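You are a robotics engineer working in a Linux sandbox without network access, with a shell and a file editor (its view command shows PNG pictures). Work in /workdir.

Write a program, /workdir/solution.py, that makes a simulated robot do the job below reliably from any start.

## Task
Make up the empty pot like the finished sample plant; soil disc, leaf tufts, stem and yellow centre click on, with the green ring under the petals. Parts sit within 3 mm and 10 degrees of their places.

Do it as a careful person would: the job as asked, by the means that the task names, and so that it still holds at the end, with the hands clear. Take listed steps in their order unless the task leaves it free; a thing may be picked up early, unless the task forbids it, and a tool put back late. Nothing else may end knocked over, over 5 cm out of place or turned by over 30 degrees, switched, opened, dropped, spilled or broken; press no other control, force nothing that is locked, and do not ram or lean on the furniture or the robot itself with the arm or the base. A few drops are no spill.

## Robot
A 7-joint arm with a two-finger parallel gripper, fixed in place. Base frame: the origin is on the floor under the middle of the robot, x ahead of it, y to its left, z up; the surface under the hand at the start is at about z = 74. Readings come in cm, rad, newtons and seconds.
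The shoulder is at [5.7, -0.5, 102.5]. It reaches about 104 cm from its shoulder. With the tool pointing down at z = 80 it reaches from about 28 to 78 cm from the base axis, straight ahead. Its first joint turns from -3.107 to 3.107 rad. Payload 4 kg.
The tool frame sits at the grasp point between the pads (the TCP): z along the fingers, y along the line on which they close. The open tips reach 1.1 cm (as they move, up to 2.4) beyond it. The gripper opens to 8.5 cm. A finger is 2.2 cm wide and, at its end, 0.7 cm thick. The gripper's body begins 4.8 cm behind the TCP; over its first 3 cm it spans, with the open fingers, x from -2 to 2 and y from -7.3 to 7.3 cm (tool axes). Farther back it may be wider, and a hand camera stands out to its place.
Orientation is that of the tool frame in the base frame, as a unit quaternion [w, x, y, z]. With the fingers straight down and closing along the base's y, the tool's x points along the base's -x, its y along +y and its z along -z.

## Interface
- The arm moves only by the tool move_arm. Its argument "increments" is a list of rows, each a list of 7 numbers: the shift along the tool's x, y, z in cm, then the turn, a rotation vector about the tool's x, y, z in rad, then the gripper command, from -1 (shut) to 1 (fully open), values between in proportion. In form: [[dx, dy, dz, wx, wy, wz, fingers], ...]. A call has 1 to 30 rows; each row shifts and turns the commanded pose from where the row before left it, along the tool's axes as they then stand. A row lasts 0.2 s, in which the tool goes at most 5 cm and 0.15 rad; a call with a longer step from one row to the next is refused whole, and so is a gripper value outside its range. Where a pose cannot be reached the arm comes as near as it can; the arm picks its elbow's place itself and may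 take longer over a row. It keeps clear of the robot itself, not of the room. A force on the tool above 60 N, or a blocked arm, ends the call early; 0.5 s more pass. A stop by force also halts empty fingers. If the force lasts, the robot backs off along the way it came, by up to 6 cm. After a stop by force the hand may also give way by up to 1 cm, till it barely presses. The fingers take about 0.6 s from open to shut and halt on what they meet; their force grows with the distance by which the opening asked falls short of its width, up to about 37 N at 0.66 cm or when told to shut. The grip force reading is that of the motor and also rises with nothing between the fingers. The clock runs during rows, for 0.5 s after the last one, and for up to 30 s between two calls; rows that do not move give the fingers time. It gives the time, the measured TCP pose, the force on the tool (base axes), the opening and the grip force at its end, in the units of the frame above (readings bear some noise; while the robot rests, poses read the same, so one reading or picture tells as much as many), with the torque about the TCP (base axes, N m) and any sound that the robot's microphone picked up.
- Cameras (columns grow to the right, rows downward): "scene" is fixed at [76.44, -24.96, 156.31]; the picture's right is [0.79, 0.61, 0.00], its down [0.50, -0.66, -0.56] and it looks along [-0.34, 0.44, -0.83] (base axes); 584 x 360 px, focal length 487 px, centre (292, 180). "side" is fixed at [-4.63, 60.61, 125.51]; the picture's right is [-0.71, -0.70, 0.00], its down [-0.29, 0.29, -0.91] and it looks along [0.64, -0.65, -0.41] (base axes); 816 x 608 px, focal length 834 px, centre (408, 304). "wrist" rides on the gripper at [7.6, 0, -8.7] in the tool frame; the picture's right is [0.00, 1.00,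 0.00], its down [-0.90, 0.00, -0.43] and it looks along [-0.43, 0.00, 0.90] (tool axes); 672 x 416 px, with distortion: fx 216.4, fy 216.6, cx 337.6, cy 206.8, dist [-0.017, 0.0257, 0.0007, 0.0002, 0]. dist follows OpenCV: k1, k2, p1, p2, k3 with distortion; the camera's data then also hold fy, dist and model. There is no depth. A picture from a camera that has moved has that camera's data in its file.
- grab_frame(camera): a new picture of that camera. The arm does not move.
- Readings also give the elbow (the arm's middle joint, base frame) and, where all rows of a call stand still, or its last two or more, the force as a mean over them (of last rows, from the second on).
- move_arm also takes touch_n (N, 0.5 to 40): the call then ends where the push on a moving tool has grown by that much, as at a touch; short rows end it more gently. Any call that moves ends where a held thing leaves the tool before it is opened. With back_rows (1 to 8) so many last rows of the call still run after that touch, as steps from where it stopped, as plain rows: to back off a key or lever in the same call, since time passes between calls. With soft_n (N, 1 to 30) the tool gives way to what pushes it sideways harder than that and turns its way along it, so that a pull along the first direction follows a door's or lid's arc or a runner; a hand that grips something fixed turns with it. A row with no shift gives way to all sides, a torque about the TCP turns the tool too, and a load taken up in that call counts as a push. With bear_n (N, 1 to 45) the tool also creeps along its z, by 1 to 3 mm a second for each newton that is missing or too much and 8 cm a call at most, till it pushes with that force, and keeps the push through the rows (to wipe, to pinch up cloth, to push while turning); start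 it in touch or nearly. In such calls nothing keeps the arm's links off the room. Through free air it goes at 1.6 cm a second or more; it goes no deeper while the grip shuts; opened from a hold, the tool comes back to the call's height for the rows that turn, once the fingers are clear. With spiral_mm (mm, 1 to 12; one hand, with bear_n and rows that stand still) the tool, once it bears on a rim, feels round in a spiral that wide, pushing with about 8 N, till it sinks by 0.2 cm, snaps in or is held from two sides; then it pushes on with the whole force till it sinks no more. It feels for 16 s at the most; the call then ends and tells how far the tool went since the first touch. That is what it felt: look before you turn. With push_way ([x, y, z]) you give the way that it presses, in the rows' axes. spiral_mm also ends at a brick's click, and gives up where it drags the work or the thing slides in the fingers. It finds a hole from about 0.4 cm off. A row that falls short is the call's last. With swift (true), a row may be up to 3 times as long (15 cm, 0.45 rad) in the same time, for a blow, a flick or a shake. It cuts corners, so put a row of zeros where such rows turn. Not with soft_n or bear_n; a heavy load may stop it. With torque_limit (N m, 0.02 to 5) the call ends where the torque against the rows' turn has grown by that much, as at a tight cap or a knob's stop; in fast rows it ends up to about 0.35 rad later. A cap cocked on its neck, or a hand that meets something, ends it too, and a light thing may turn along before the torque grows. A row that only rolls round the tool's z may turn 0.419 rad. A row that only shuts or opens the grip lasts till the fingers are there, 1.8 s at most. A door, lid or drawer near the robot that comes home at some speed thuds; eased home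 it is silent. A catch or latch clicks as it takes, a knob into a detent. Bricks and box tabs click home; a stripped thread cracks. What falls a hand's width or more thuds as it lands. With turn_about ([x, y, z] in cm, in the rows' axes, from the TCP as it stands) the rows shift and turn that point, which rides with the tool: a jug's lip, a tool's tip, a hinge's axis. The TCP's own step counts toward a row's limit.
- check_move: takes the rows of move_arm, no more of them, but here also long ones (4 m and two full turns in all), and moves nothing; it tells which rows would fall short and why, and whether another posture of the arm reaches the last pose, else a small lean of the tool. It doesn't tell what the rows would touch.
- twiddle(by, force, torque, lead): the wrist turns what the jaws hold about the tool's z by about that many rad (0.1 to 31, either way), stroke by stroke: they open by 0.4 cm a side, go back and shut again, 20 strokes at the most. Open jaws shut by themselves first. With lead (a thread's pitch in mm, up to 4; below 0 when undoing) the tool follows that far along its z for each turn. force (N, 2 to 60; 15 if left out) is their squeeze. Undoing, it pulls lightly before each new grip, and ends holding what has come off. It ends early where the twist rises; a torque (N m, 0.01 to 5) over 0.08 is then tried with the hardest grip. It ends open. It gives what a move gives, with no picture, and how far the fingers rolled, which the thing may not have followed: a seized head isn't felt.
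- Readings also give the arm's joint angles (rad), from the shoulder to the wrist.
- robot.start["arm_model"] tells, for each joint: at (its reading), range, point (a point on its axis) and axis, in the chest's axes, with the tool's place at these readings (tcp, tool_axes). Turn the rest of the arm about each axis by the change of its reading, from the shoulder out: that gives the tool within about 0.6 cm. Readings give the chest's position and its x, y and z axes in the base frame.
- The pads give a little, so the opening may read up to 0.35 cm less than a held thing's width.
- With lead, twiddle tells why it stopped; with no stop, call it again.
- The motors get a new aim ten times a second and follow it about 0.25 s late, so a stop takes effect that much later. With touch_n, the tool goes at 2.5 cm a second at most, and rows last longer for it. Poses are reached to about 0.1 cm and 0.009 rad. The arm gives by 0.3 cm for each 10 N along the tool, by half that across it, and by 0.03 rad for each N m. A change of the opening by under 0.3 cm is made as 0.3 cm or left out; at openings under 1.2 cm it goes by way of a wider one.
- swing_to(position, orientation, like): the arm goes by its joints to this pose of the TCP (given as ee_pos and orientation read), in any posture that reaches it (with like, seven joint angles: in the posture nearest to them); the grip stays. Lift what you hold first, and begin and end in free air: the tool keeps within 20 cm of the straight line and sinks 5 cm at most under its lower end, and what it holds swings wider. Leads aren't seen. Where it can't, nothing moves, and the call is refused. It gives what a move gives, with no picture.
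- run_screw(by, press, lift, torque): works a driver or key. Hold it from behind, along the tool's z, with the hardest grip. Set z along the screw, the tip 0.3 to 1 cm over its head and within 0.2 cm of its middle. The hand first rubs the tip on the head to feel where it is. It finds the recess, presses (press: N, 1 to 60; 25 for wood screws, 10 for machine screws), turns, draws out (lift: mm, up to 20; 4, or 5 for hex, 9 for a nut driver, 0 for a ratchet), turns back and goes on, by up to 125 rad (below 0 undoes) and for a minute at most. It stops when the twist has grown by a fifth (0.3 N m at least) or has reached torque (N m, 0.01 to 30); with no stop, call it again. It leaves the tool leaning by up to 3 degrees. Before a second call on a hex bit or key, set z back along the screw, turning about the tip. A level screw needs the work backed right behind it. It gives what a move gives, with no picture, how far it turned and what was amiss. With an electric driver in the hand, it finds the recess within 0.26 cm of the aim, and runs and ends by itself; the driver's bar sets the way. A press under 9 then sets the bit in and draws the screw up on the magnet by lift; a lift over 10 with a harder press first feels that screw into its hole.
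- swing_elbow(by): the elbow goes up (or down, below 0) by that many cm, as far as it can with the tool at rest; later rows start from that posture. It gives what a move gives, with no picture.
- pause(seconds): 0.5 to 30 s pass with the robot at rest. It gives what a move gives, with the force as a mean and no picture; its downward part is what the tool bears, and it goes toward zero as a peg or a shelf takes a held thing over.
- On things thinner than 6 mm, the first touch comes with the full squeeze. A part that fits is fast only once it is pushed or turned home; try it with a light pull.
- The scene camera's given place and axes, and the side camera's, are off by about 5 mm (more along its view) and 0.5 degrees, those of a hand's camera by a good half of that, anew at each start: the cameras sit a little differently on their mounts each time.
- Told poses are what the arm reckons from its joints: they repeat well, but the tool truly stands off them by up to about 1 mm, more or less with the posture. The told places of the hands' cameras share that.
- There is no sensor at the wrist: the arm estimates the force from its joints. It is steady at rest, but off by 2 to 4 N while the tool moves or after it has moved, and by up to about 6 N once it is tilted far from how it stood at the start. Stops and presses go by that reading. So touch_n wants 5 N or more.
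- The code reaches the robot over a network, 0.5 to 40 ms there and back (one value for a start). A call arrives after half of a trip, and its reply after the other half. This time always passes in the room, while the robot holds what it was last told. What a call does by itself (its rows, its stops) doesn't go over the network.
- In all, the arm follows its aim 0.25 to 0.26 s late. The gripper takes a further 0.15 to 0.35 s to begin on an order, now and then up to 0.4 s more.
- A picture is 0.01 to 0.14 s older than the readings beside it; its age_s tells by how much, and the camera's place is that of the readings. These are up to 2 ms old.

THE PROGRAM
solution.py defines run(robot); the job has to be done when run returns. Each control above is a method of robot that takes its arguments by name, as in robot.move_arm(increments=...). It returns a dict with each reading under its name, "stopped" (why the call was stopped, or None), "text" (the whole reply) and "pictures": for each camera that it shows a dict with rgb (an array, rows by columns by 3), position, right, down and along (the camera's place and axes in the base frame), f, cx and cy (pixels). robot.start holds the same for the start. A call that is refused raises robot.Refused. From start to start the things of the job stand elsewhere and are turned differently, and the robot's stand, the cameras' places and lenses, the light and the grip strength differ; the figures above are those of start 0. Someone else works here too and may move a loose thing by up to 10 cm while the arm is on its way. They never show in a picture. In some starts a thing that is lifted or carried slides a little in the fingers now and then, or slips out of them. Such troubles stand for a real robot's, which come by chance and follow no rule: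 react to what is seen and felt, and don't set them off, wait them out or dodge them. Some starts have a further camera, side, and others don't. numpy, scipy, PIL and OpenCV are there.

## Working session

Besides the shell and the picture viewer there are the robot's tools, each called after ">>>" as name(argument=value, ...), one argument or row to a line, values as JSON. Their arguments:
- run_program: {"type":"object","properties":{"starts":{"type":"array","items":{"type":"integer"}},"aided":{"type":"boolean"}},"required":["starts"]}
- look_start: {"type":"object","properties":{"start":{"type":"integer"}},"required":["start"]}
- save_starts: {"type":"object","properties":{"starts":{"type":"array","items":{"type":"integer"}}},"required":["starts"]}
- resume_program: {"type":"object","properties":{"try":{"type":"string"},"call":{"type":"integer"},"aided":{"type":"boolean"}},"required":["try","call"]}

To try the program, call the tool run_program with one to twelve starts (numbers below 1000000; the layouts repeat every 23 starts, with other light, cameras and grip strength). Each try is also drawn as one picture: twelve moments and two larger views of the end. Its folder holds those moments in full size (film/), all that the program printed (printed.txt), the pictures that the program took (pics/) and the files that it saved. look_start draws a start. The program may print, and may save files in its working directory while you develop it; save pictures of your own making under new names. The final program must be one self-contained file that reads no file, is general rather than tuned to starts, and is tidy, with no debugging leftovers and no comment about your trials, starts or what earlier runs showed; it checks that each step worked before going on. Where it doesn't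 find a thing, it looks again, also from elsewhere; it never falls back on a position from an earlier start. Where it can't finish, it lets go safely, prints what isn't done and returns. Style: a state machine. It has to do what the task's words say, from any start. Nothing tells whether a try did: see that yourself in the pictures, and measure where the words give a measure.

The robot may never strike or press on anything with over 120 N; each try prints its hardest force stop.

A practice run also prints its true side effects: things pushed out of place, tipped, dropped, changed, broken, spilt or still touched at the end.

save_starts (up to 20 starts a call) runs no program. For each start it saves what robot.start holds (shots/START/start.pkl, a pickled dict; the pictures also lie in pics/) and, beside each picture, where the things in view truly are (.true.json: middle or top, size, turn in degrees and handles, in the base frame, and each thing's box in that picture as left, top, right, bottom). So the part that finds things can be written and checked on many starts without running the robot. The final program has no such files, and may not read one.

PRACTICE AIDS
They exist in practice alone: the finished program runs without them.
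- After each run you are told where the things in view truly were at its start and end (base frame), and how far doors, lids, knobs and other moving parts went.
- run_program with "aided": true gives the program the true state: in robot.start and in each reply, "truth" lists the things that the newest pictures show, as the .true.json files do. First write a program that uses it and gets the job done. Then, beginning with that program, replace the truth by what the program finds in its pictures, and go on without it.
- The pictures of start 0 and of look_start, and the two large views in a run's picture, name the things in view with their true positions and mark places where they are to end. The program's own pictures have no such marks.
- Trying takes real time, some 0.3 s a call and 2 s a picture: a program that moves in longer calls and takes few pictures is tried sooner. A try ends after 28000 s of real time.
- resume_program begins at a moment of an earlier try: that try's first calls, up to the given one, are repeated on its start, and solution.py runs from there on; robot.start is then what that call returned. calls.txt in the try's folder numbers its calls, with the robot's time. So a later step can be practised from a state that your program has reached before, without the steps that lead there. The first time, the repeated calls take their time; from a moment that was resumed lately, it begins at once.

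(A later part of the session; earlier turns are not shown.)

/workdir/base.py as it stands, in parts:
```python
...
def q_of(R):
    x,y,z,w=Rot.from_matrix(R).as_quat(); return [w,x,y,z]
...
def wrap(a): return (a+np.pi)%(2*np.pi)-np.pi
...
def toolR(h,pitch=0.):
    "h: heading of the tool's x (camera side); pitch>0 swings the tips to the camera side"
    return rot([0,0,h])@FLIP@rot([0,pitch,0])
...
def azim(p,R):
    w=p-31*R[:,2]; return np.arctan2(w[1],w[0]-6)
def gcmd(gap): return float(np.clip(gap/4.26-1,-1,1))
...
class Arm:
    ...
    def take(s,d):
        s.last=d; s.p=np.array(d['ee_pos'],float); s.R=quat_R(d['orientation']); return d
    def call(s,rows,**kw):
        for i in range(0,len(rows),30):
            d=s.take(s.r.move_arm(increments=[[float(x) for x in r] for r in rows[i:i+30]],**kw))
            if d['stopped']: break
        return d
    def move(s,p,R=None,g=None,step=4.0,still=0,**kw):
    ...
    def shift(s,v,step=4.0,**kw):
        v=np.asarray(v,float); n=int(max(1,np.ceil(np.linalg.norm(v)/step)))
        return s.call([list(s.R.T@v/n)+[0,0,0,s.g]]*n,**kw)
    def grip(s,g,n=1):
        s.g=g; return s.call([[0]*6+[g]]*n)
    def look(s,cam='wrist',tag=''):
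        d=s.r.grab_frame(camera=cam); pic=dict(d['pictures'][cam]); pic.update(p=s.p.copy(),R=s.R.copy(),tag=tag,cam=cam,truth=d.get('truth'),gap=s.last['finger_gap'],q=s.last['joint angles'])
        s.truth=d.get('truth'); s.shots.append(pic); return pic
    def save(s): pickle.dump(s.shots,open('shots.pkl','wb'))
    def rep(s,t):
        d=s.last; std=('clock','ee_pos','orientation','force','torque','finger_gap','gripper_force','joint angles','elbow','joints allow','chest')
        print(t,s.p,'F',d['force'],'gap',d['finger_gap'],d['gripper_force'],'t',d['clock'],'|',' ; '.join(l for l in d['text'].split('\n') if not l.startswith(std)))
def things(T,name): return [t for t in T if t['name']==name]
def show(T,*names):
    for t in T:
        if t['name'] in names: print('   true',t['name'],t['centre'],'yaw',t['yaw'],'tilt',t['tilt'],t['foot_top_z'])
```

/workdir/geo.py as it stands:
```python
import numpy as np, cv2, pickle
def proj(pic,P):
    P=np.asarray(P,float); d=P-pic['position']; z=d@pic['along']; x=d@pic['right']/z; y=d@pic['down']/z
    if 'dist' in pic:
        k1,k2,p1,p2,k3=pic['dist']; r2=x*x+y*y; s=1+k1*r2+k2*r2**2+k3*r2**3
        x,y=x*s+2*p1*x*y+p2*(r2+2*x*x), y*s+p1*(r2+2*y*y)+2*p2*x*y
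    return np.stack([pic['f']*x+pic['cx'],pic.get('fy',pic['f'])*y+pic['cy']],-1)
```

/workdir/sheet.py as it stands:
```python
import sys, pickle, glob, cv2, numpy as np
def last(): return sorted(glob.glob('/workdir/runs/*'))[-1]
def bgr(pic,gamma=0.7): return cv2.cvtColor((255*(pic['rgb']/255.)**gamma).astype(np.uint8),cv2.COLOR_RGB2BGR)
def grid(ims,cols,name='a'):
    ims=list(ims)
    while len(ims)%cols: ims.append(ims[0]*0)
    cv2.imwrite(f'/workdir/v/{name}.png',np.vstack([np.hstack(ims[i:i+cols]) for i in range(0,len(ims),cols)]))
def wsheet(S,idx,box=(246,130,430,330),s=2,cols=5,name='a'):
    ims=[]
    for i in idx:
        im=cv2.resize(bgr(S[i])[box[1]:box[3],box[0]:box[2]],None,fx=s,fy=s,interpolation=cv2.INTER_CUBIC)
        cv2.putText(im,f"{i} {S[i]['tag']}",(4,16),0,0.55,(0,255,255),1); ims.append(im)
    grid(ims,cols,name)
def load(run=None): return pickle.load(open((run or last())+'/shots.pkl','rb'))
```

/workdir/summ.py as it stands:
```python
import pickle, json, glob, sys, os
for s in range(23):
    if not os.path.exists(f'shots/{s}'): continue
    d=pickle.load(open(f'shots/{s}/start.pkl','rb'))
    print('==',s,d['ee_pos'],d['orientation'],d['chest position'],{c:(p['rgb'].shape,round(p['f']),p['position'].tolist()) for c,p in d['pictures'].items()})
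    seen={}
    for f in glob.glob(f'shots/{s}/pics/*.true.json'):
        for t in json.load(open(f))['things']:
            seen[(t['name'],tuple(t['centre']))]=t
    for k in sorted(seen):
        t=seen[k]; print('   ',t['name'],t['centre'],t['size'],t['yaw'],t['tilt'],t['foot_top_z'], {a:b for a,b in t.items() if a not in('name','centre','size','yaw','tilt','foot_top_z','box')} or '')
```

View /workdir/v/a.png

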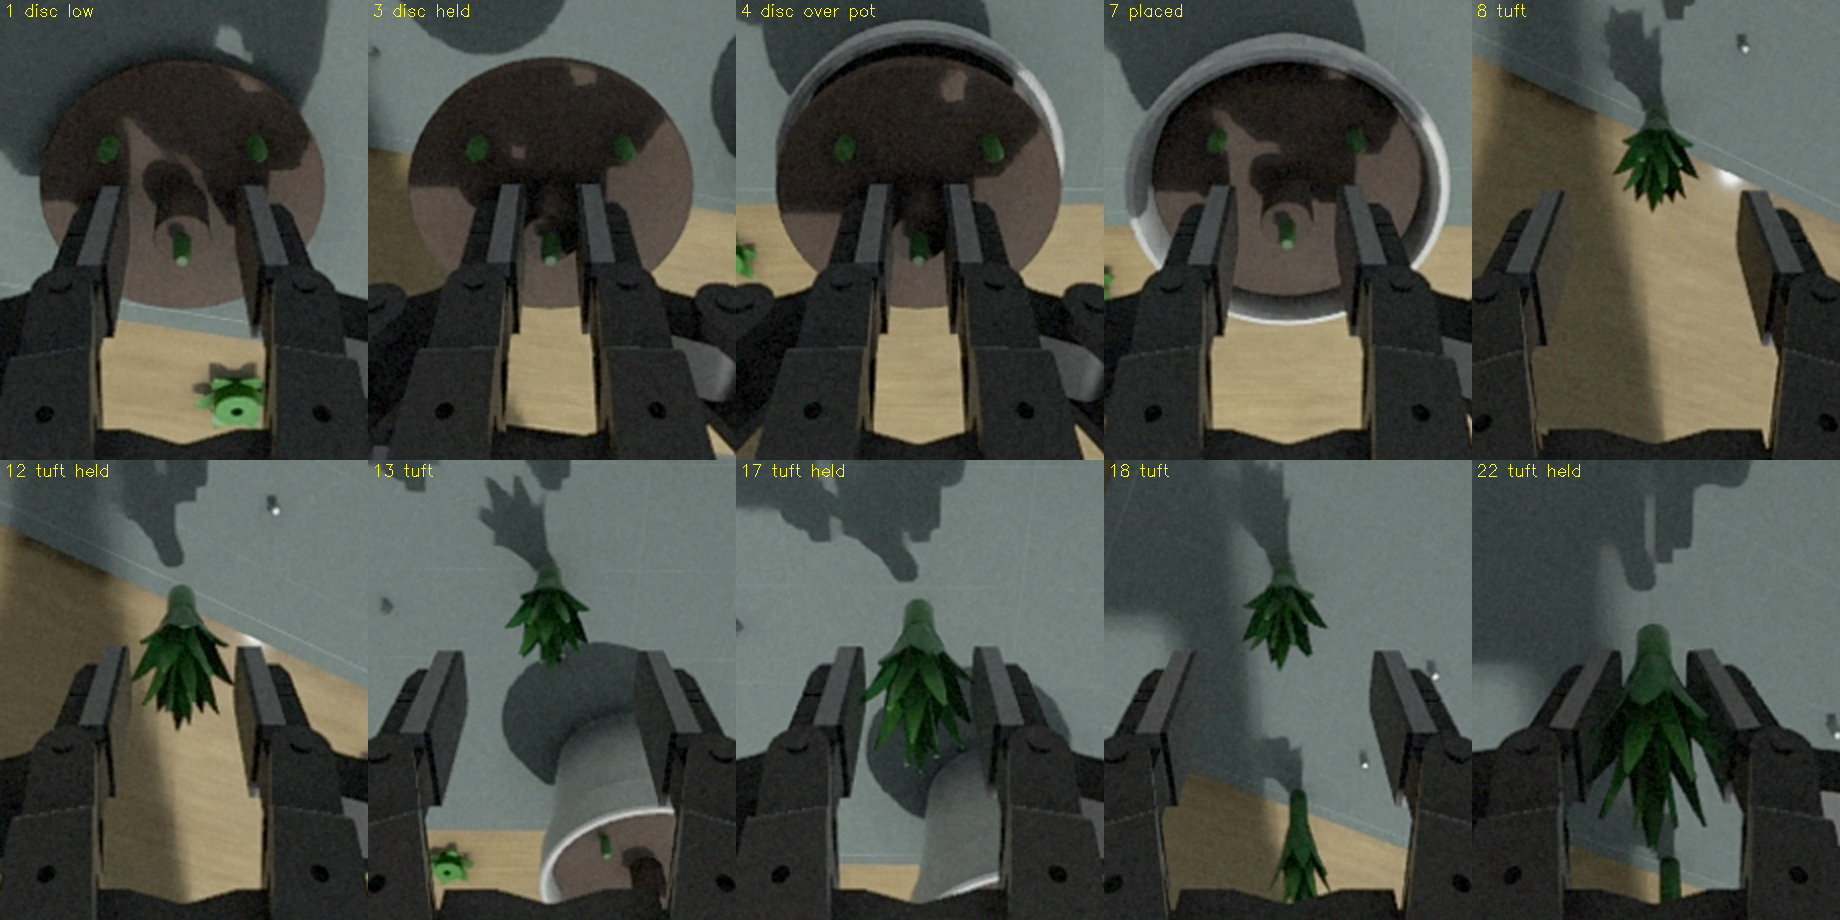

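```bash
cd /workdir; grep -n "" runs/006_start16/calls.txt | sed -n 24,34p; cat > solution.py <<'E'
import sys, os
sys.path.insert(0,'/workdir')
from base import *
def run(robot):
    a=Arm(robot); a.g=gcmd(3)
    pot=np.array([53.9,-3.8,81.5])
    a.shift([0,0,10])
    def pick(c,h,z,gap,tag,safe=100):
        a.move([a.p[0],a.p[1],safe]); a.move([c[0],c[1],safe],toolR(h),g=gcmd(gap)); a.move([c[0],c[1],z+4],toolR(h)); a.look(tag=tag)
        a.move([c[0],c[1],z],toolR(h),step=1); a.grip(-1); a.rep(tag+' grip'); a.shift([0,0,2],step=1); a.move([a.p[0],a.p[1],safe]); a.look(tag=tag+' held')
    def insert(c,h,z,name,off,gap,forces=(8,14,20),spiral=True):
        c=np.array(c[:2])+off
        a.move([c[0],c[1],a.p[2]],toolR(h)); a.move([c[0],c[1],z+1.6],toolR(h)); a.move([c[0],c[1],z+1.6],toolR(h)); a.rep('hover; seat z %.2f'%z); a.look(tag='hover'); near(name,c)
        a.shift([0,0,-2.0],step=0.2,touch_n=5); a.rep('touch'); a.look(tag='touch'); near(name,c)
        if a.p[2]>z+0.5 and spiral:
            a.call([[0]*6+[-1]]*3,bear_n=8,spiral_mm=4); a.rep('spiral'); a.look(tag='spiral'); near(name,c)
        for f in forces:
            a.call([[0]*6+[-1]]*5,bear_n=f); a.rep('bear%d'%f)
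            if 'heard' in a.last['text']: break
        a.look(tag='pressed'); near(name,c)
        a.grip(gcmd(gap)); a.shift([0,0,4],step=1); a.look(tag='placed'); near(name,c); near('empty flower pot',c)
    def near(name,c): show([t for t in a.truth if np.hypot(*(np.array(t['centre'][:2])-c))<5],name)
    for k,(c,off) in enumerate(zip([(66.2,.9),(49.2,24.5),(62.2,32.1),(73.9,-4.6)],[(0,0),(.1,0),(0,.2),(-.3,0)])):
        pick(c,np.arctan2(c[1],c[0]),82.5,5,'tuft')
        h=np.pi/4+k*np.pi/2
        insert(pot[:2]+3*np.array([np.cos(h),np.sin(h)]),h,82.5+6.6,'leaf tuft',off,4)
    pick((62.9,-11.5),0,85.5,2.5,'stem',106)
    insert(pot,0,85.5+8.4,'flower stem',(0,0),2.5)
    a.look('side')
    pick((43.8,7.9),0,76.5,4,'sepal',102)
    insert(pot,0,83.3+10+2.5,'sepal ring',(0,0),3,forces=())
    pick((48.3,-21.3),np.radians(-122+120),77.3,7.5,'petal',102)
    insert(pot,0,83.3+11+2.4,'petal ring',(0,0),6.5,forces=())
    pick((59.7,-22.1),0,77.6,3,'centre',102)
    insert(pot,0,83.3+11.6+2.7,'flower centre',(0,0),2.2)
    a.look('side');a.save()
E
```

```text
24:24 30.5 s grab_frame
25:25 31.6 s move_arm
26:26 33.8 s move_arm
27:27 34.9 s move_arm
28:28 34.9 s grab_frame
29:29 36.3 s move_arm
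30:30 36.3 s grab_frame
31:31 38.0 s move_arm
32:32 38.0 s grab_frame
33:33 38.0 s grab_frame
34:34 38.8 s move_arm
```

>>> resume_program(
  try="runs/006_start16",
  call=24,
  aided=true,
)

```text
start 16: the program ran to its end; ended at 251 s after 176 calls; force stops 0; side effects: none; picture: runs/007_start16/film.png
truly, at the start (base frame, cm): empty flower pot middle [53.9, -3.8, 78.6], turned -26.0 degrees; sepal ring middle [43.8, 7.9, 74.5], turned 104.0 degrees; petal ring middle [48.3, -21.3, 75.7], turned -122.0 degrees; soil disc middle [54.1, 12.5, 76.6], turned -78.0 degrees; leaf tuft middle [73.9, -4.6, 78.7], turned -159.0 degrees; leaf tuft middle [66.2, 0.9, 78.7], turned 91.0 degrees; leaf tuft middle [62.2, 32.1, 78.7], turned 37.0 degrees; leaf tuft middle [49.2, 24.5, 78.7], turned 178.0 degrees; flower stem middle [62.9, -11.5, 81.2], turned -90.0 degrees; flower centre middle [59.7, -22.1, 75.8], turned -45.0 degrees; tennis ball middle [56.4, -32.0, 78.6], turned 90.0 degrees; blue odds dish middle [56.4, -32.0, 76.0], turned -90.0 degrees; plant kit board middle [63.9, -1.0, 74.8], turned -90.0 degrees
truly, at the end (base frame, cm): empty flower pot middle [53.9, -3.8, 78.6], turned -26.0 degrees; sepal ring middle [53.9, -3.8, 93.8], turned 105.0 degrees; petal ring middle [54.0, -3.8, 95.1], turned -120.0 degrees; soil disc middle [53.9, -3.8, 82.5], turned -90.0 degrees; leaf tuft middle [56.0, -5.8, 85.4], turned 160.0 degrees; leaf tuft middle [56.0, -1.7, 85.4], turned 135.0 degrees; leaf tuft middle [51.9, -5.8, 85.4], turned -125.0 degrees; leaf tuft middle [51.9, -1.7, 85.4], turned -74.0 degrees; flower stem middle [53.9, -3.8, 89.6], turned -90.0 degrees; flower centre middle [50.3, -22.5, 75.8], turned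 -106.0 degrees; plant kit board middle [63.9, -1.0, 74.8], turned -90.0 degrees; tennis ball middle [56.4, -32.0, 78.6], turned 90.0 degrees; blue odds dish middle [56.4, -32.0, 76.0], turned -90.0 degrees
aw -26.0 tilt 0 [74.9, 82.4]
sepal grip [43.85  7.87 76.47] F [0.7, -0.1, 0.6] gap 1.92 23.0 t 175.9 | mean force: [0.79, 0.0, 0.61]
hover; seat z 95.80 [53.83 -3.79 97.37] F [2.1, 0.5, -1.4] gap 1.92 23.1 t 181.8 | 
   true sepal ring [53.7, -3.8, 95.4] yaw 104.0 tilt 0 [94.9, 95.9]
touch [53.91 -3.76 95.78] F [2.6, -0.2, 0.4] gap 1.92 23.2 t 184.4 | stopped in row 10: the force on the tool changed by as much as was asked; the commanded pose now lies on the row's line, as far along as the tool got
   true sepal ring [53.8, -3.8, 93.8] yaw 104.0 tilt 0 [93.3, 94.3]
   true sepal ring [53.8, -3.8, 93.8] yaw 104.0 tilt 0 [93.3, 94.3]
   true sepal ring [53.9, -3.8, 93.8] yaw 105.0 tilt 0 [93.3, 94.3]
   true empty flower pot [53.9, -3.7, 78.6] yaw -26.0 tilt 0 [74.9, 82.4]
petal grip [ 48.25 -21.32  77.29] F [0.5, -1.7, -0.1] gap 5.04 22.7 t 196.3 | mean force: [0.53, -1.65, -0.28]
hover; seat z 96.70 [53.92 -3.88 98.25] F [-0.7, 0.6, 0.6] gap 5.04 22.4 t 203.0 | 
   true petal ring [54.0, -3.9, 96.7] yaw -120.0 tilt 2 [95.8, 97.6]
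touch [53.93 -3.76 96.66] F [-0.2, -0.3, 2.0] gap 5.04 22.3 t 205.7 | stopped in row 10: the force on the tool changed by as much as was asked; the commanded pose now lies on the row's line, as far along as the tool got
   true petal ring [54.0, -3.8, 95.1] yaw -120.0 tilt 2 [94.2, 96.0]
   true petal ring [54.0, -3.8, 95.1] yaw -120.0 tilt 2 [94.2, 96.0]
   true petal ring [53.9, -3.8, 95.1] yaw -120.0 tilt 0 [94.3, 95.9]
   true empty flower pot [53.9, -3.7, 78.6] yaw -26.0 tilt 0 [74.9, 82.4]
centre grip [ 59.68 -22.05  77.62] F [0.3, -0.7, 0.2] gap 0.0 17.3 t 216.4 | mean force: [0.29, -0.62, 0.34]
hover; seat z 97.60 [53.98 -3.84 99.17] F [-0.6, -0.2, -0.5] gap 0.0 17.1 t 223.8 | 
touch [53.99 -3.82 98.31] F [0.2, -0.7, 1.1] gap 0.0 17.4 t 225.8 | stopped in row 7: the force on the tool changed by as much as was asked; the commanded pose now lies on the row's line, as far along as the tool got
spiral [54.03 -3.8  98.28] F [-1.0, -0.1, 6.9] gap 0.0 13.4 t 242.9 | mean force: [0.15, -0.52, 7.86] ; the tool went since the first touch: [0.0, 0.02, 0.0]
bear8 [54.01 -3.78 98.28] F [-1.1, -0.5, 8.7] gap 0.0 13.4 t 244.5 | mean force: [-1.35, -0.68, 7.97]
bear14 [54.05 -3.76 98.26] F [-2.1, -1.2, 13.9] gap 0.0 13.5 t 246.1 | mean force: [-2.03, -0.96, 13.25]
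bear20 [54.08 -3.74 98.25] F [-3.0, -1.5, 19.6] gap 0.0 12.5 t 247.6 | mean force: [-2.8, -1.45, 18.7]
   true empty flower pot [53.9, -3.8, 78.6] yaw -26.0 tilt 0 [74.9, 82.4]
```

```bash
cd /workdir; cat $(ls -d runs/* | tail -1)/printed.txt | sed 's/the force on the tool changed.*got/TOUCH/; s/mean force: \[[^]]*\]//'
```

```text
tuft grip [66.24  0.88 82.5 ] F [0.6, -0.5, -0.1] gap 3.44 23.1 t 38.8 | 
hover; seat z 89.10 [56.07 -1.65 90.72] F [0.0, -0.2, -0.7] gap 3.44 22.5 t 44.8 | 
   true leaf tuft [56.0, -1.6, 87.0] yaw 135.0 tilt 1 [83.1, 90.8]
touch [56.08 -1.66 89.25] F [-0.4, -0.5, 1.1] gap 3.44 22.9 t 47.3 | stopped in row 9: TOUCH
   true leaf tuft [56.0, -1.7, 85.5] yaw 135.0 tilt 1 [81.6, 89.4]
bear8 [56.09 -1.66 89.22] F [-2.0, -0.5, 7.8] gap 3.44 23.3 t 48.9 | 
bear14 [56.16 -1.62 89.19] F [-2.3, 0.1, 14.0] gap 3.44 23.0 t 50.4 | 
bear20 [56.19 -1.59 89.09] F [-5.1, 0.7, 20.1] gap 3.44 22.7 t 52.0 |  ; heard: snap
   true leaf tuft [56.1, -1.6, 85.4] yaw 135.0 tilt 2 [81.4, 89.3]
   true leaf tuft [56.0, -1.7, 85.4] yaw 135.0 tilt 0 [81.5, 89.2]
   true empty flower pot [53.9, -3.8, 78.6] yaw -26.0 tilt 0 [74.9, 82.4]
tuft grip [49.21 24.52 82.45] F [0.6, -1.9, 0.2] gap 3.36 22.4 t 62.8 | 
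hover; seat z 89.10 [51.98 -1.66 90.68] F [0.8, -1.1, 0.1] gap 3.36 23.2 t 70.3 | 
   true leaf tuft [56.0, -1.7, 85.4] yaw 135.0 tilt 0 [81.5, 89.2]
   true leaf tuft [52.0, -1.7, 86.9] yaw -74.0 tilt 0 [83.1, 90.8]
touch [51.98 -1.69 89.98] F [0.8, -0.5, 0.6] gap 3.36 22.5 t 72.2 | stopped in row 6: TOUCH
   true leaf tuft [56.0, -1.7, 85.4] yaw 135.0 tilt 0 [81.5, 89.2]
   true leaf tuft [52.0, -1.7, 86.3] yaw -74.0 tilt 0 [82.4, 90.1]
spiral [51.67 -1.64 89.2 ] F [0.6, -0.9, 0.2] gap 3.36 22.5 t 76.9 |  ; the tool went since the first touch: [-0.34, 0.07, -0.78] ; stopped in row 3: it sank and bears again, or is held from two sides; the commanded pose is now the measured one
   true leaf tuft [56.0, -1.7, 85.4] yaw 135.0 tilt 0 [81.5, 89.2]
   true leaf tuft [51.7, -1.7, 85.5] yaw -74.0 tilt 1 [81.6, 89.4]
bear8 [51.76 -1.64 89.14] F [-1.0, -1.2, 7.4] gap 3.36 23.1 t 78.5 | 
bear14 [51.81 -1.62 89.03] F [-1.1, -2.0, 13.2] gap 3.36 22.5 t 80.0 |  ; heard: snap
   true leaf tuft [56.0, -1.7, 85.4] yaw 135.0 tilt 0 [81.5, 89.2]
   true leaf tuft [51.8, -1.6, 85.4] yaw -74.0 tilt 0 [81.5, 89.2]
   true leaf tuft [56.0, -1.7, 85.4] yaw 135.0 tilt 0 [81.5, 89.2]
   true leaf tuft [51.8, -1.6, 85.4] yaw -74.0 tilt 0 [81.5, 89.2]
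   true empty flower pot [53.9, -3.7, 78.6] yaw -26.0 tilt 0 [74.9, 82.4]
tuft grip [62.15 32.02 82.56] F [0.5, -0.5, 0.2] gap 3.4 22.7 t 92.1 | 
hover; seat z 89.10 [51.82 -5.73 90.67] F [0.9, -0.7, -1.2] gap 3.4 22.5 t 101.4 | 
   true leaf tuft [51.8, -5.8, 86.8] yaw -126.0 tilt 1 [83.0, 90.7]
   true leaf tuft [51.8, -1.6, 85.4] yaw -74.0 tilt 0 [81.5, 89.2]
touch [51.86 -5.69 89.31] F [0.8, -0.2, 0.2] gap 3.4 22.5 t 103.9 | stopped in row 9: TOUCH
   true leaf tuft [51.8, -5.8, 85.5] yaw -126.0 tilt 1 [81.6, 89.4]
   true leaf tuft [51.8, -1.6, 85.4] yaw -74.0 tilt 0 [81.5, 89.2]
bear8 [51.88 -5.68 89.29] F [0.4, -0.9, 7.1] gap 3.4 22.4 t 105.4 | 
bear14 [51.85 -5.69 89.18] F [0.0, -0.4, 12.5] gap 3.4 22.4 t 107.0 |  ; heard: snap
   true leaf tuft [51.8, -5.8, 85.4] yaw -126.0 tilt 1 [81.5, 89.2]
   true leaf tuft [51.8, -1.7, 85.4] yaw -74.0 tilt 0 [81.5, 89.2]
   true leaf tuft [51.8, -5.8, 85.4] yaw -126.0 tilt 0 [81.5, 89.2]
   true leaf tuft [51.8, -1.6, 85.4] yaw -74.0 tilt 0 [81.5, 89.2]
   true empty flower pot [53.9, -3.7, 78.6] yaw -26.0 tilt 0 [74.9, 82.4]
tuft grip [73.95 -4.59 82.51] F [1.3, -0.5, -0.4] gap 3.4 22.9 t 121.9 | 
hover; seat z 89.10 [55.72 -5.99 90.7 ] F [0.7, -0.5, 1.0] gap 3.4 23.1 t 130.1 | 
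   true leaf tuft [55.7, -5.9, 86.9] yaw 160.0 tilt 0 [83.1, 90.8]
   true leaf tuft [56.0, -1.7, 85.4] yaw 135.0 tilt 0 [81.5, 89.2]
   true leaf tuft [51.8, -5.8, 85.4] yaw -126.0 tilt 0 [81.5, 89.2]
touch [55.69 -5.91 90.05] F [-0.2, -0.1, 1.5] gap 3.4 22.7 t 131.9 | stopped in row 6: TOUCH
   true leaf tuft [55.7, -5.9, 86.3] yaw 160.0 tilt 0 [82.4, 90.1]
   true leaf tuft [56.0, -1.7, 85.4] yaw 135.0 tilt 0 [81.5, 89.2]
   true leaf tuft [51.8, -5.8, 85.4] yaw -126.0 tilt 0 [81.5, 89.2]
spiral [56.06 -5.69 89.26] F [0.3, -1.4, 1.1] gap 3.4 23.0 t 138.0 |  ; the tool went since the first touch: [0.37, 0.2, -0.79] ; stopped in row 3: it sank and bears again, or is held from two sides; the commanded pose is now the measured one
   true leaf tuft [56.0, -5.7, 85.5] yaw 160.0 tilt 1 [81.6, 89.4]
   true leaf tuft [56.0, -1.7, 85.4] yaw 135.0 tilt 0 [81.5, 89.2]
   true leaf tuft [51.8, -5.8, 85.4] yaw -125.0 tilt 0 [81.5, 89.2]
bear8 [56.11 -5.74 89.2 ] F [-1.0, -1.8, 9.0] gap 3.4 22.7 t 139.6 | 
bear14 [56.12 -5.77 89.12] F [-1.3, -2.3, 12.9] gap 3.4 22.8 t 141.1 |  ; heard: snap
   true leaf tuft [56.1, -5.8, 85.4] yaw 160.0 tilt 1 [81.5, 89.3]
   true leaf tuft [56.0, -1.7, 85.4] yaw 135.0 tilt 0 [81.5, 89.2]
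   true leaf tuft [51.9, -5.8, 85.4] yaw -125.0 tilt 0 [81.5, 89.2]
   true leaf tuft [56.0, -5.8, 85.4] yaw 160.0 tilt 0 [81.5, 89.2]
   true leaf tuft [56.0, -1.7, 85.4] yaw 135.0 tilt 0 [81.5, 89.2]
   true leaf tuft [51.8, -5.8, 85.4] yaw -125.0 tilt 0 [81.5, 89.2]
   true empty flower pot [53.9, -3.7, 78.6] yaw -26.0 tilt 0 [74.9, 82.4]
stem grip [ 62.88 -11.44  85.51] F [0.3, -1.7, -0.1] gap 1.16 22.8 t 151.6 | 
hover; seat z 93.90 [53.89 -3.82 95.48] F [1.1, -0.7, 1.0] gap 1.16 22.7 t 158.8 | 
   true flower stem [53.9, -3.8, 91.2] yaw -90.0 tilt 0 [84.8, 97.5]
touch [53.88 -3.8  94.06] F [1.3, 0.0, 1.2] gap 1.16 22.7 t 161.3 | stopped in row 10: TOUCH
   true flower stem [53.9, -3.8, 89.8] yaw -90.0 tilt 0 [83.4, 96.1]
bear8 [53.91 -3.81 94.07] F [0.9, -0.2, 8.2] gap 1.16 23.1 t 162.9 | 
bear14 [54.03 -3.66 94.01] F [1.6, -0.3, 14.8] gap 1.16 23.1 t 164.4 | 
bear20 [54.03 -3.69 93.67] F [1.3, -0.3, 17.3] gap 1.16 22.5 t 166.0 |  ; heard: snap
   true flower stem [54.0, -3.7, 89.6] yaw -90.0 tilt 1 [83.3, 96.0]
   true flower stem [53.9, -3.7, 89.6] yaw -90.0 tilt 0 [83.3, 96.0]
   true empty flower pot [53.9, -3.7, 78.6] yaw -26.0 tilt 0 [74.9, 82.4]
sepal grip [43.85  7.87 76.47] F [0.7, -0.1, 0.6] gap 1.92 23.0 t 175.9 | 
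hover; seat z 95.80 [53.83 -3.79 97.37] F [2.1, 0.5, -1.4] gap 1.92 23.1 t 181.8 | 
   true sepal ring [53.7, -3.8, 95.4] yaw 104.0 tilt 0 [94.9, 95.9]
touch [53.91 -3.76 95.78] F [2.6, -0.2, 0.4] gap 1.92 23.2 t 184.4 | stopped in row 10: TOUCH
   true sepal ring [53.8, -3.8, 93.8] yaw 104.0 tilt 0 [93.3, 94.3]
   true sepal ring [53.8, -3.8, 93.8] yaw 104.0 tilt 0 [93.3, 94.3]
   true sepal ring [53.9, -3.8, 93.8] yaw 105.0 tilt 0 [93.3, 94.3]
   true empty flower pot [53.9, -3.7, 78.6] yaw -26.0 tilt 0 [74.9, 82.4]
petal grip [ 48.25 -21.32  77.29] F [0.5, -1.7, -0.1] gap 5.04 22.7 t 196.3 | 
hover; seat z 96.70 [53.92 -3.88 98.25] F [-0.7, 0.6, 0.6] gap 5.04 22.4 t 203.0 | 
   true petal ring [54.0, -3.9, 96.7] yaw -120.0 tilt 2 [95.8, 97.6]
touch [53.93 -3.76 96.66] F [-0.2, -0.3, 2.0] gap 5.04 22.3 t 205.7 | stopped in row 10: TOUCH
   true petal ring [54.0, -3.8, 95.1] yaw -120.0 tilt 2 [94.2, 96.0]
   true petal ring [54.0, -3.8, 95.1] yaw -120.0 tilt 2 [94.2, 96.0]
   true petal ring [53.9, -3.8, 95.1] yaw -120.0 tilt 0 [94.3, 95.9]
   true empty flower pot [53.9, -3.7, 78.6] yaw -26.0 tilt 0 [74.9, 82.4]
centre grip [ 59.68 -22.05  77.62] F [0.3, -0.7, 0.2] gap 0.0 17.3 t 216.4 | 
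hover; seat z 97.60 [53.98 -3.84 99.17] F [-0.6, -0.2, -0.5] gap 0.0 17.1 t 223.8 | 
touch [53.99 -3.82 98.31] F [0.2, -0.7, 1.1] gap 0.0 17.4 t 225.8 | stopped in row 7: TOUCH
spiral [54.03 -3.8  98.28] F [-1.0, -0.1, 6.9] gap 0.0 13.4 t 242.9 |  ; the tool went since the first touch: [0.0, 0.02, 0.0]
bear8 [54.01 -3.78 98.28] F [-1.1, -0.5, 8.7] gap 0.0 13.4 t 244.5 | 
bear14 [54.05 -3.76 98.26] F [-2.1, -1.2, 13.9] gap 0.0 13.5 t 246.1 | 
bear20 [54.08 -3.74 98.25] F [-3.0, -1.5, 19.6] gap 0.0 12.5 t 247.6 | 
   true empty flower pot [53.9, -3.8, 78.6] yaw -26.0 tilt 0 [74.9, 82.4]
```

```bash
cd /workdir
cat > solution.py <<'E'
import sys, os
sys.path.insert(0,'/workdir')
from base import *
def run(robot):
    a=Arm(robot); T=robot.start['truth']; cam=robot.start['pictures']['side']
    a.take(robot.swing_to(position=[55,5,100],orientation=q_of(toolR(0)),like=[0.1,0.6,0,1.2,0,1.3,0]))
    P=cam['position']+cam['along']*24; hc=np.arctan2(cam['along'][1],cam['along'][0]); el=np.arcsin(-cam['along'][2])
    print(P,hc,el)
    for name,dz,gap,h,up in (('sepal ring',2.5,4,0,2),('flower centre',2.9,3,0,2),('leaf tuft',8.0,5,0,4),('flower stem',10.6,2.5,0,4.3),('soil disc',3.6,3,0.2,2),('petal ring',2.4,7.5,None,1.5)):
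        t=sorted(things(T,name),key=lambda t:t['centre'][0])[0]; c=np.array(t['centre']); z=t['foot_top_z'][0]+dz
        if h is None: h=wrap(np.radians(t['yaw'])*6)/6; z=76.6
        a.move([c[0],c[1],103],toolR(h),g=gcmd(gap)); a.move([c[0],c[1],z+4],toolR(h)); a.look(tag=name)
        a.move([c[0],c[1],z],toolR(h),step=1); a.grip(-1); a.rep(name); a.shift([0,0,2],step=1); a.move([c[0],c[1],103]); a.look(tag=name+' held')
        for pitch in (el,el-0.7):
            R=toolR(hc,pitch); a.move(P-R[:,2]*up,R,still=1); a.rep('show'); a.look('side',name); show(a.truth,name)
        a.move([c[0],c[1],103],toolR(h)); a.move([c[0],c[1],z+3],toolR(h)); a.move([c[0],c[1],z],toolR(h),step=.5,touch_n=6); a.grip(gcmd(gap)); a.move([c[0],c[1],103])
    a.save()
E
```

```text
(no output)
```

>>> run_program(
  starts=[3],
  aided=true,
)

```text
start 3: the program ran to its end; ended at 182 s after 103 calls; force stops 0; side effects: none; picture: runs/008_start3/film.png
truly, at the start (base frame, cm): empty flower pot middle [55.1, -6.2, 78.6], turned -112.0 degrees; sepal ring middle [58.8, -23.4, 75.4], turned -91.0 degrees; petal ring middle [46.4, -18.5, 74.9], turned 180.0 degrees; soil disc middle [54.1, 7.5, 76.6], turned -78.0 degrees; leaf tuft middle [64.4, 4.0, 78.7], turned -90.0 degrees; leaf tuft middle [68.6, 12.6, 78.7], turned 132.0 degrees; leaf tuft middle [59.9, 21.9, 78.7], turned -4.0 degrees; leaf tuft middle [34.0, 2.0, 77.8], turned -30.0 degrees; flower stem middle [62.9, -16.5, 81.2], turned -90.0 degrees; flower centre middle [65.3, -8.1, 75.8], turned 108.0 degrees; plant kit board middle [63.9, -6.0, 74.8], turned -90.0 degrees; tennis ball middle [56.4, -37.0, 78.6], turned 90.0 degrees; blue odds dish middle [56.4, -37.0, 76.0], turned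 -90.0 degrees
truly, at the end (base frame, cm): empty flower pot middle [55.1, -6.2, 78.6], turned -112.0 degrees; sepal ring middle [58.7, -23.4, 75.4], turned -91.0 degrees; petal ring middle [46.4, -18.7, 74.9], turned -180.0 degrees; soil disc middle [54.1, 7.5, 76.6], turned -78.0 degrees; leaf tuft middle [64.4, 4.0, 78.7], turned -90.0 degrees; leaf tuft middle [68.6, 12.6, 78.7], turned 132.0 degrees; leaf tuft middle [59.9, 21.9, 78.7], turned -4.0 degrees; leaf tuft middle [34.1, 2.0, 77.8], turned -30.0 degrees; flower stem middle [62.9, -16.4, 81.2], turned -90.0 degrees; flower centre middle [65.3, -8.1, 75.8], turned 107.0 degrees; tennis ball middle [56.4, -37.0, 78.6], turned 90.0 degrees; blue odds dish middle [56.4, -37.0, 76.0], turned -90.0 degrees; plant kit board middle [63.9, -6.0, 74.8], turned -90.0 degrees
9 82.03] F [1.0, -1.0, 0.9] gap 3.29 26.9 t 77.6 | mean force: [1.09, -0.58, 1.24]
show [ 23.31  41.89 116.1 ] F [-1.1, 1.3, 1.2] gap 3.29 26.6 t 85.1 | out of reach, approached as far as the arm can: row 12 (row 12: joint 6 at its end (1 is at the shoulder); short by 3.8 cm and 0.087 rad)
   true leaf tuft [64.4, 4.0, 78.7] yaw -90.0 tilt 0 [74.9, 82.6]
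   true leaf tuft [68.6, 12.6, 78.7] yaw 132.0 tilt 0 [74.9, 82.6]
   true leaf tuft [59.9, 21.9, 78.7] yaw -4.0 tilt 0 [74.9, 82.6]
   true leaf tuft [24.1, 40.5, 112.2] yaw -89.0 tilt 22 [107.8, 116.6]
show [ 23.72  42.92 117.27] F [1.0, -0.4, 0.9] gap 3.25 27.1 t 87.8 | 
   true leaf tuft [64.4, 4.0, 78.7] yaw -90.0 tilt 0 [74.9, 82.6]
   true leaf tuft [68.6, 12.6, 78.7] yaw 132.0 tilt 0 [74.9, 82.6]
   true leaf tuft [59.9, 21.9, 78.7] yaw -4.0 tilt 0 [74.9, 82.6]
   true leaf tuft [23.2, 43.9, 113.3] yaw -93.0 tilt 16 [108.9, 117.6]
flower stem [ 62.89 -16.49  85.45] F [0.5, 0.2, 0.7] gap 1.15 26.8 t 106.1 | mean force: [0.45, 0.15, 0.55]
show [ 25.12  41.34 116.53] F [0.7, 0.8, -0.2] gap 1.15 26.9 t 115.2 | out of reach, approached as far as the arm can: row 18 (row 18: joint 6 at its end (1 is at the shoulder); short by 1.0 cm and 0.017 rad)
   true flower stem [25.9, 40.0, 112.6] yaw -149.0 tilt 22 [106.5, 118.7]
show [ 23.87  42.91 117.63] F [2.4, 0.3, -0.7] gap 1.15 26.9 t 117.2 | 
   true flower stem [23.4, 44.0, 113.6] yaw -153.0 tilt 15 [107.3, 119.8]
soil disc [54.1   7.51 78.49] F [0.2, 2.5, -0.5] gap 1.61 26.7 t 134.6 | mean force: [0.13, 2.41, -0.65]
show [ 23.42  43.69 114.96] F [1.9, -0.3, 0.4] gap 1.61 27.2 t 142.2 | out of reach, approached as far as the arm can: row 13 (row 13: joint 6 at its end (1 is at the shoulder); short by 1.0 cm and 0.035 rad)
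   true soil disc [23.8, 43.1, 113.2] yaw -150.0 tilt 23 [109.8, 116.6]
show [ 23.58  43.41 115.45] F [2.7, 0.1, 0.5] gap 1.61 26.9 t 144.2 | 
   true soil disc [23.3, 43.9, 113.7] yaw -152.0 tilt 15 [110.8, 116.6]
petal ring [ 46.35 -18.58  76.65] F [2.2, 1.0, 2.0] gap 5.05 26.6 t 161.3 | mean force: [2.1, 0.92, 2.02]
show [ 23.49  42.93 114.61] F [1.8, -0.7, -0.8] gap 5.05 26.9 t 169.1 | out of reach, approached as far as the arm can: row 18 (row 18: joint 6 at its end (1 is at the shoulder); short by 1.7 cm and 0.035 rad)
   true petal ring [23.7, 42.3, 113.0] yaw 119.0 tilt 34 [110.4, 115.5]
show [ 23.62  43.53 114.91] F [-0.1, 1.7, 3.7] gap 5.05 26.8 t 171.1 | 
   true petal ring [23.3, 44.0, 113.3] yaw 117.0 tilt 10 [111.9, 114.7]
```

```bash
cd /workdir; python3 - <<'E'
from sheet import *
from geo import *
S=[p for p in load() if p['cam']=='side']
ims=[]
for p in S:
    im=bgr(p,0.55)[304-130:304+130,408-130:408+130] if p['tag'] in('sepal ring','flower centre','petal ring') else cv2.resize(bgr(p,0.55)[304-260:304+260,408-260:408+260],(260,260),interpolation=cv2.INTER_AREA)
    ims.append(cv2.resize(im,None,fx=1.25,fy=1.25,interpolation=cv2.INTER_CUBIC))
grid(ims[::2]+ims[1::2],6)
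E
```

```text
(no output)
```

View /workdir/v/a.png

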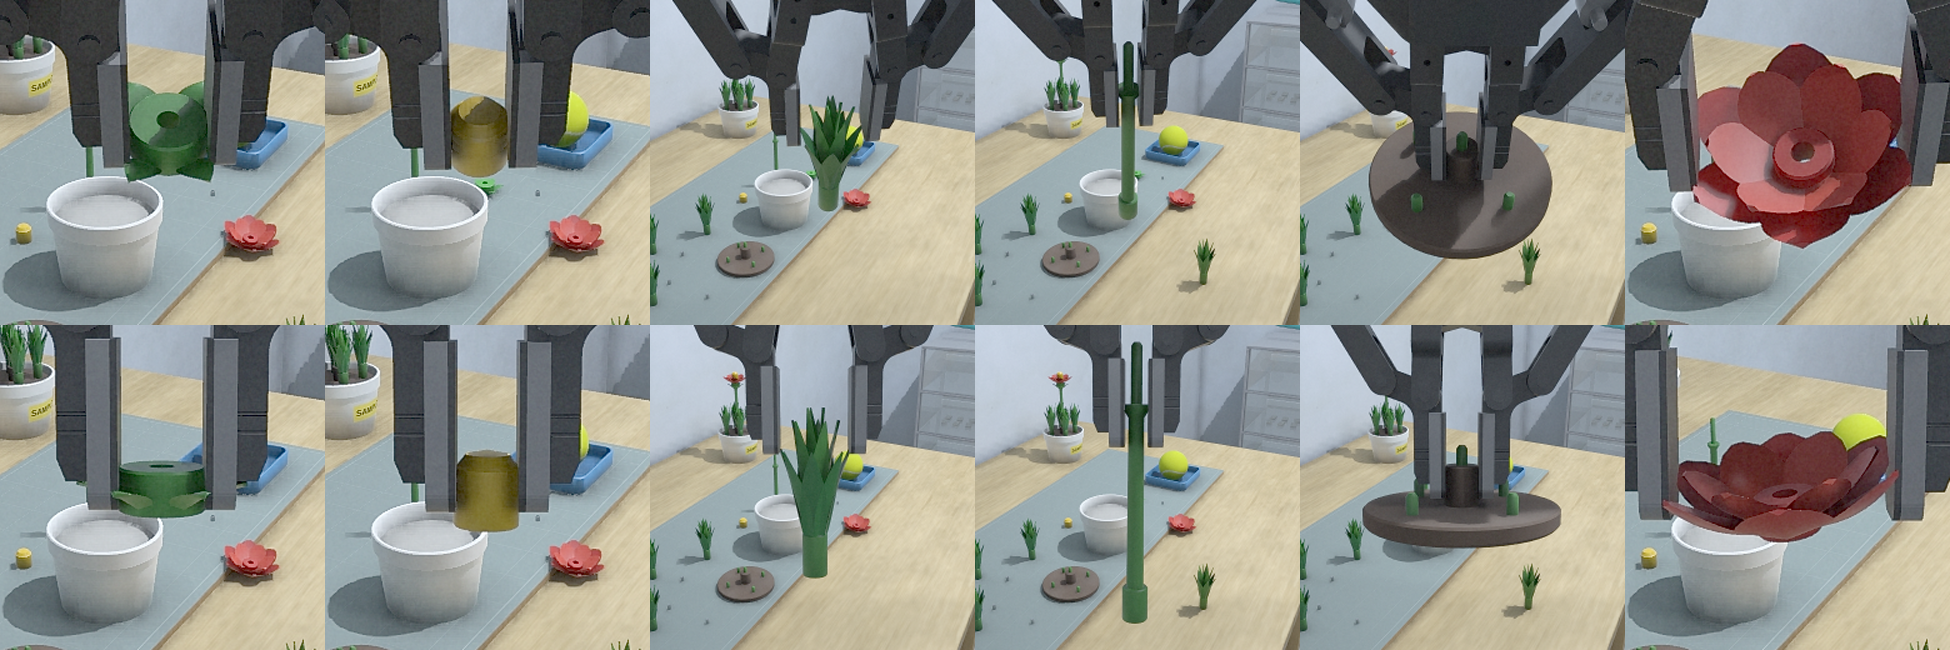

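```bash
cd /workdir; python3 - <<'E'
from sheet import *
from geo import *
S=[p for p in load() if p['cam']=='side'][1::2]
def rect(p,w,z0,z1,s):
    R,c=p['R'],p['p']; ys=np.arange(-w,w,1/s); zs=np.arange(z0,z1,1/s)
    P=c+ys[None,:,None]*R[:,1]+zs[:,None,None]*R[:,2]
    uv=proj(p,P).astype(np.float32); im=cv2.remap(bgr(p,0.55),uv[...,0],uv[...,1],cv2.INTER_CUBIC)
    for y in np.arange(-int(w),w,0.5):
        for z in np.arange(np.ceil(z0),z1,0.5): cv2.circle(im,(int((y+w)*s),int((z-z0)*s)),2 if (y%1==0 and z%1==0) else 1,(0,255,255) if y%1==0 and z%1==0 else (255,0,255),-1)
    for z in np.arange(np.ceil(z0),z1,1): cv2.putText(im,str(int(z)),(0,int((z-z0)*s)+4),0,.45,(0,0,255),1)
    print(p['tag'],np.degrees(np.arcsin(R[:,2]@(c-p['position'])/np.linalg.norm(c-p['position']))),np.linalg.norm(c-p['position']))
    return im
s=64
a=rect(S[2],2.5,-2.5,11.5,s); b=rect(S[3],1.5,-2.5,11.5,s)
c=np.vstack([rect(S[0],2.5,0,3.5,128),rect(S[1],2.5,0,3.5,128)])
d=np.vstack([rect(S[4],5,-1,6,64),cv2.resize(rect(S[5],3.5,-1,3.9,100),(640,448))])
cv2.imwrite('v/a.png',np.hstack([a,b,c,d]))
E
```

```text
leaf tuft 0.3768443916484047 23.679149055656538
flower stem -0.5063046685643953 23.661925111875412
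sepal ring 4.626926223781804 23.734500205397207
flower centre 4.776285053224907 23.80883239472276
soil disc 4.940613374285147 23.756460174024248
petal ring 5.978668113786253 23.864647493730136
```

View /workdir/v/a.png

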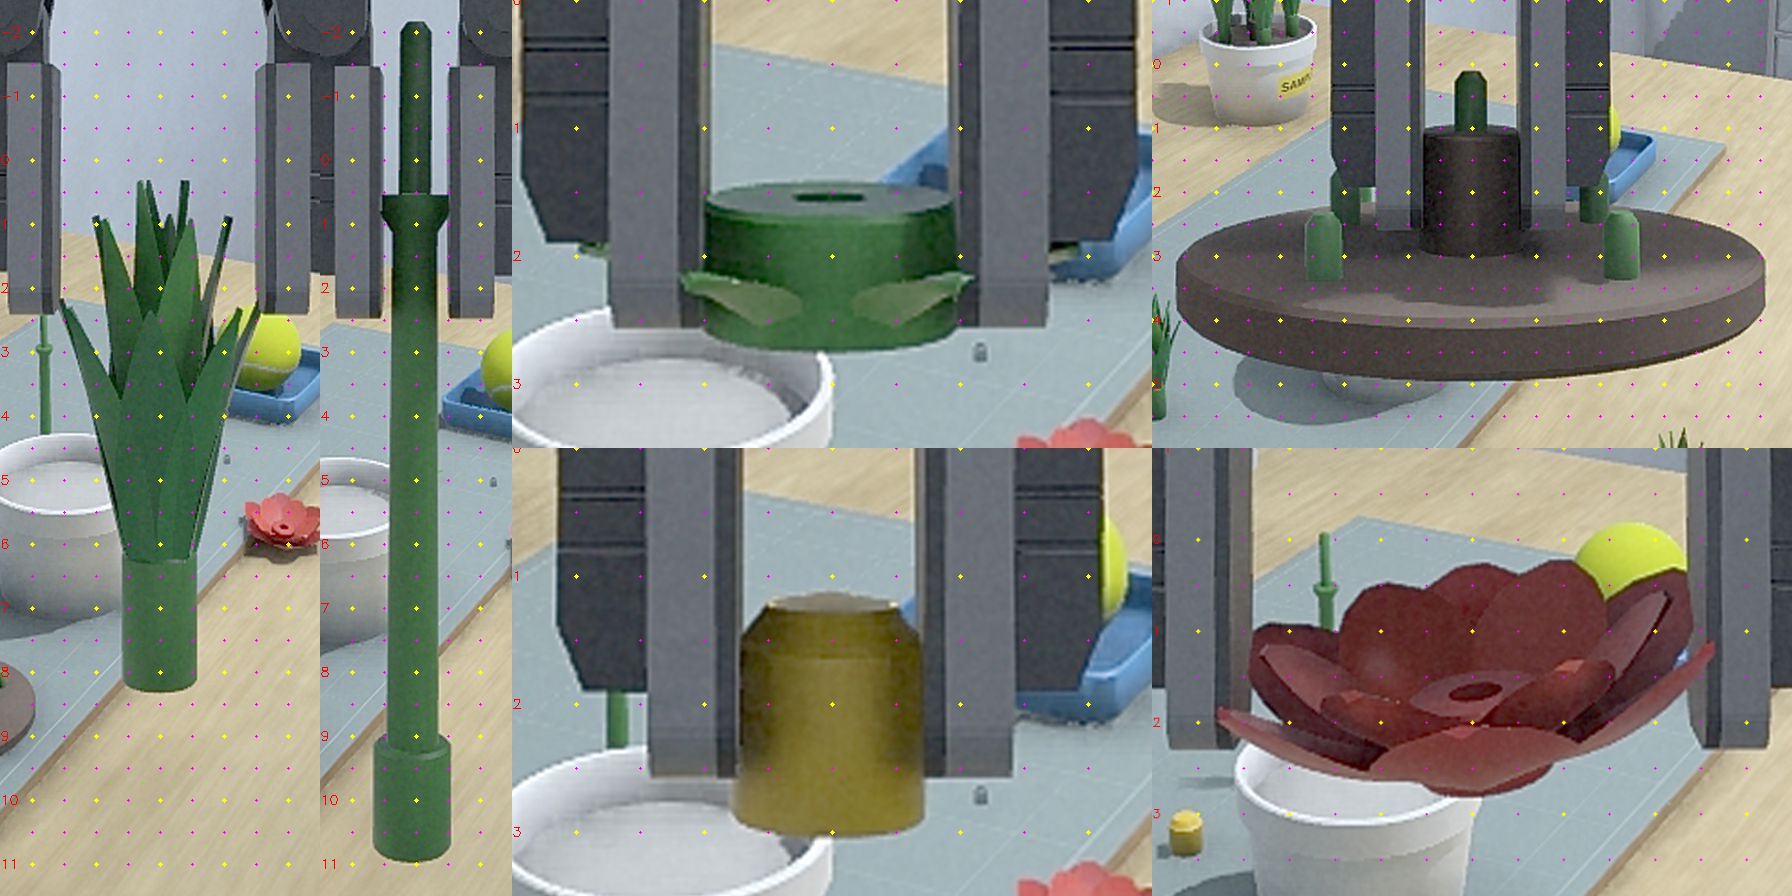

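```bash
cd /workdir
cat > solution.py <<'E'
import sys, os
sys.path.insert(0,'/workdir')
from base import *
def reach_pitch(p,h):
    for pitch in np.arange(0,0.6,0.04):
        R=toolR(h,pitch)
        if np.linalg.norm(p-31*R[:,2]-[6,0,102.5])<71.5: break
    return R
def run(robot):
    a=Arm(robot); T=robot.start['truth']
    stem=np.array(things(T,'flower stem')[0]['centre']); phi=np.radians(things(T,'flower stem')[0]['yaw']+90)
    u=np.array([np.cos(phi),np.sin(phi),0]); v=np.array([-u[1],u[0],0]); v0=stem@v+10.5
    R=toolR(phi,0.44); off=R@[7.6,0,-8.7]
    first=True
    for uu,vv in ((48,30),(70,30),(70,5),(70,-20),(48,-20),(48,5)):
        p=uu*u+(v0+vv)*v+[0,0,112]-off
        if first: a.take(robot.swing_to(position=list(p),orientation=q_of(R),like=[azim(p,R),0.3,0,1.6,0,1.0,wrap(phi-azim(p,R))])); first=False
        else: a.move(p,R)
        a.rep(''); print(a.last['joint angles']); a.look(tag='survey')
    T=a.truth+[t for s in a.shots for t in s['truth']]
    rng=np.random.default_rng(int(a.last['clock']*10+stem[0]*10))
    for name in ('soil disc','empty flower pot','leaf tuft','flower stem','sepal ring','petal ring','flower centre'):
        t=things(T,name)[0]; c=np.array(t['centre']); h=azim(c,toolR(0))+(rng.uniform(-1,1) if np.hypot(c[0],c[1])<70 else 0)
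        R=reach_pitch(np.array([c[0],c[1],91]),h); X=toolR(h)
        a.move([a.p[0],a.p[1],92])
        for s in (1,-1):
            a.move(np.array([c[0],c[1],91.5])+s*9*X[:,1]-5*X[:,0],R); a.look(tag=name)
        z=max([t['foot_top_z'][1]+3.5]+[o['foot_top_z'][1]+(2.5 if np.hypot(*(c-o['centre'])[:2])<9 else -4) for o in T if np.hypot(*(c-o['centre'])[:2])<13]+[86 if name in('sepal ring','petal ring','flower centre') and c@v-v0<-17 else 0])
        a.move([c[0],c[1],91.5],R); a.move([c[0],c[1],z],R); a.look(tag=name)
    a.move([a.p[0],a.p[1],92])
    a.save()
E
```

```text
(no output)
```

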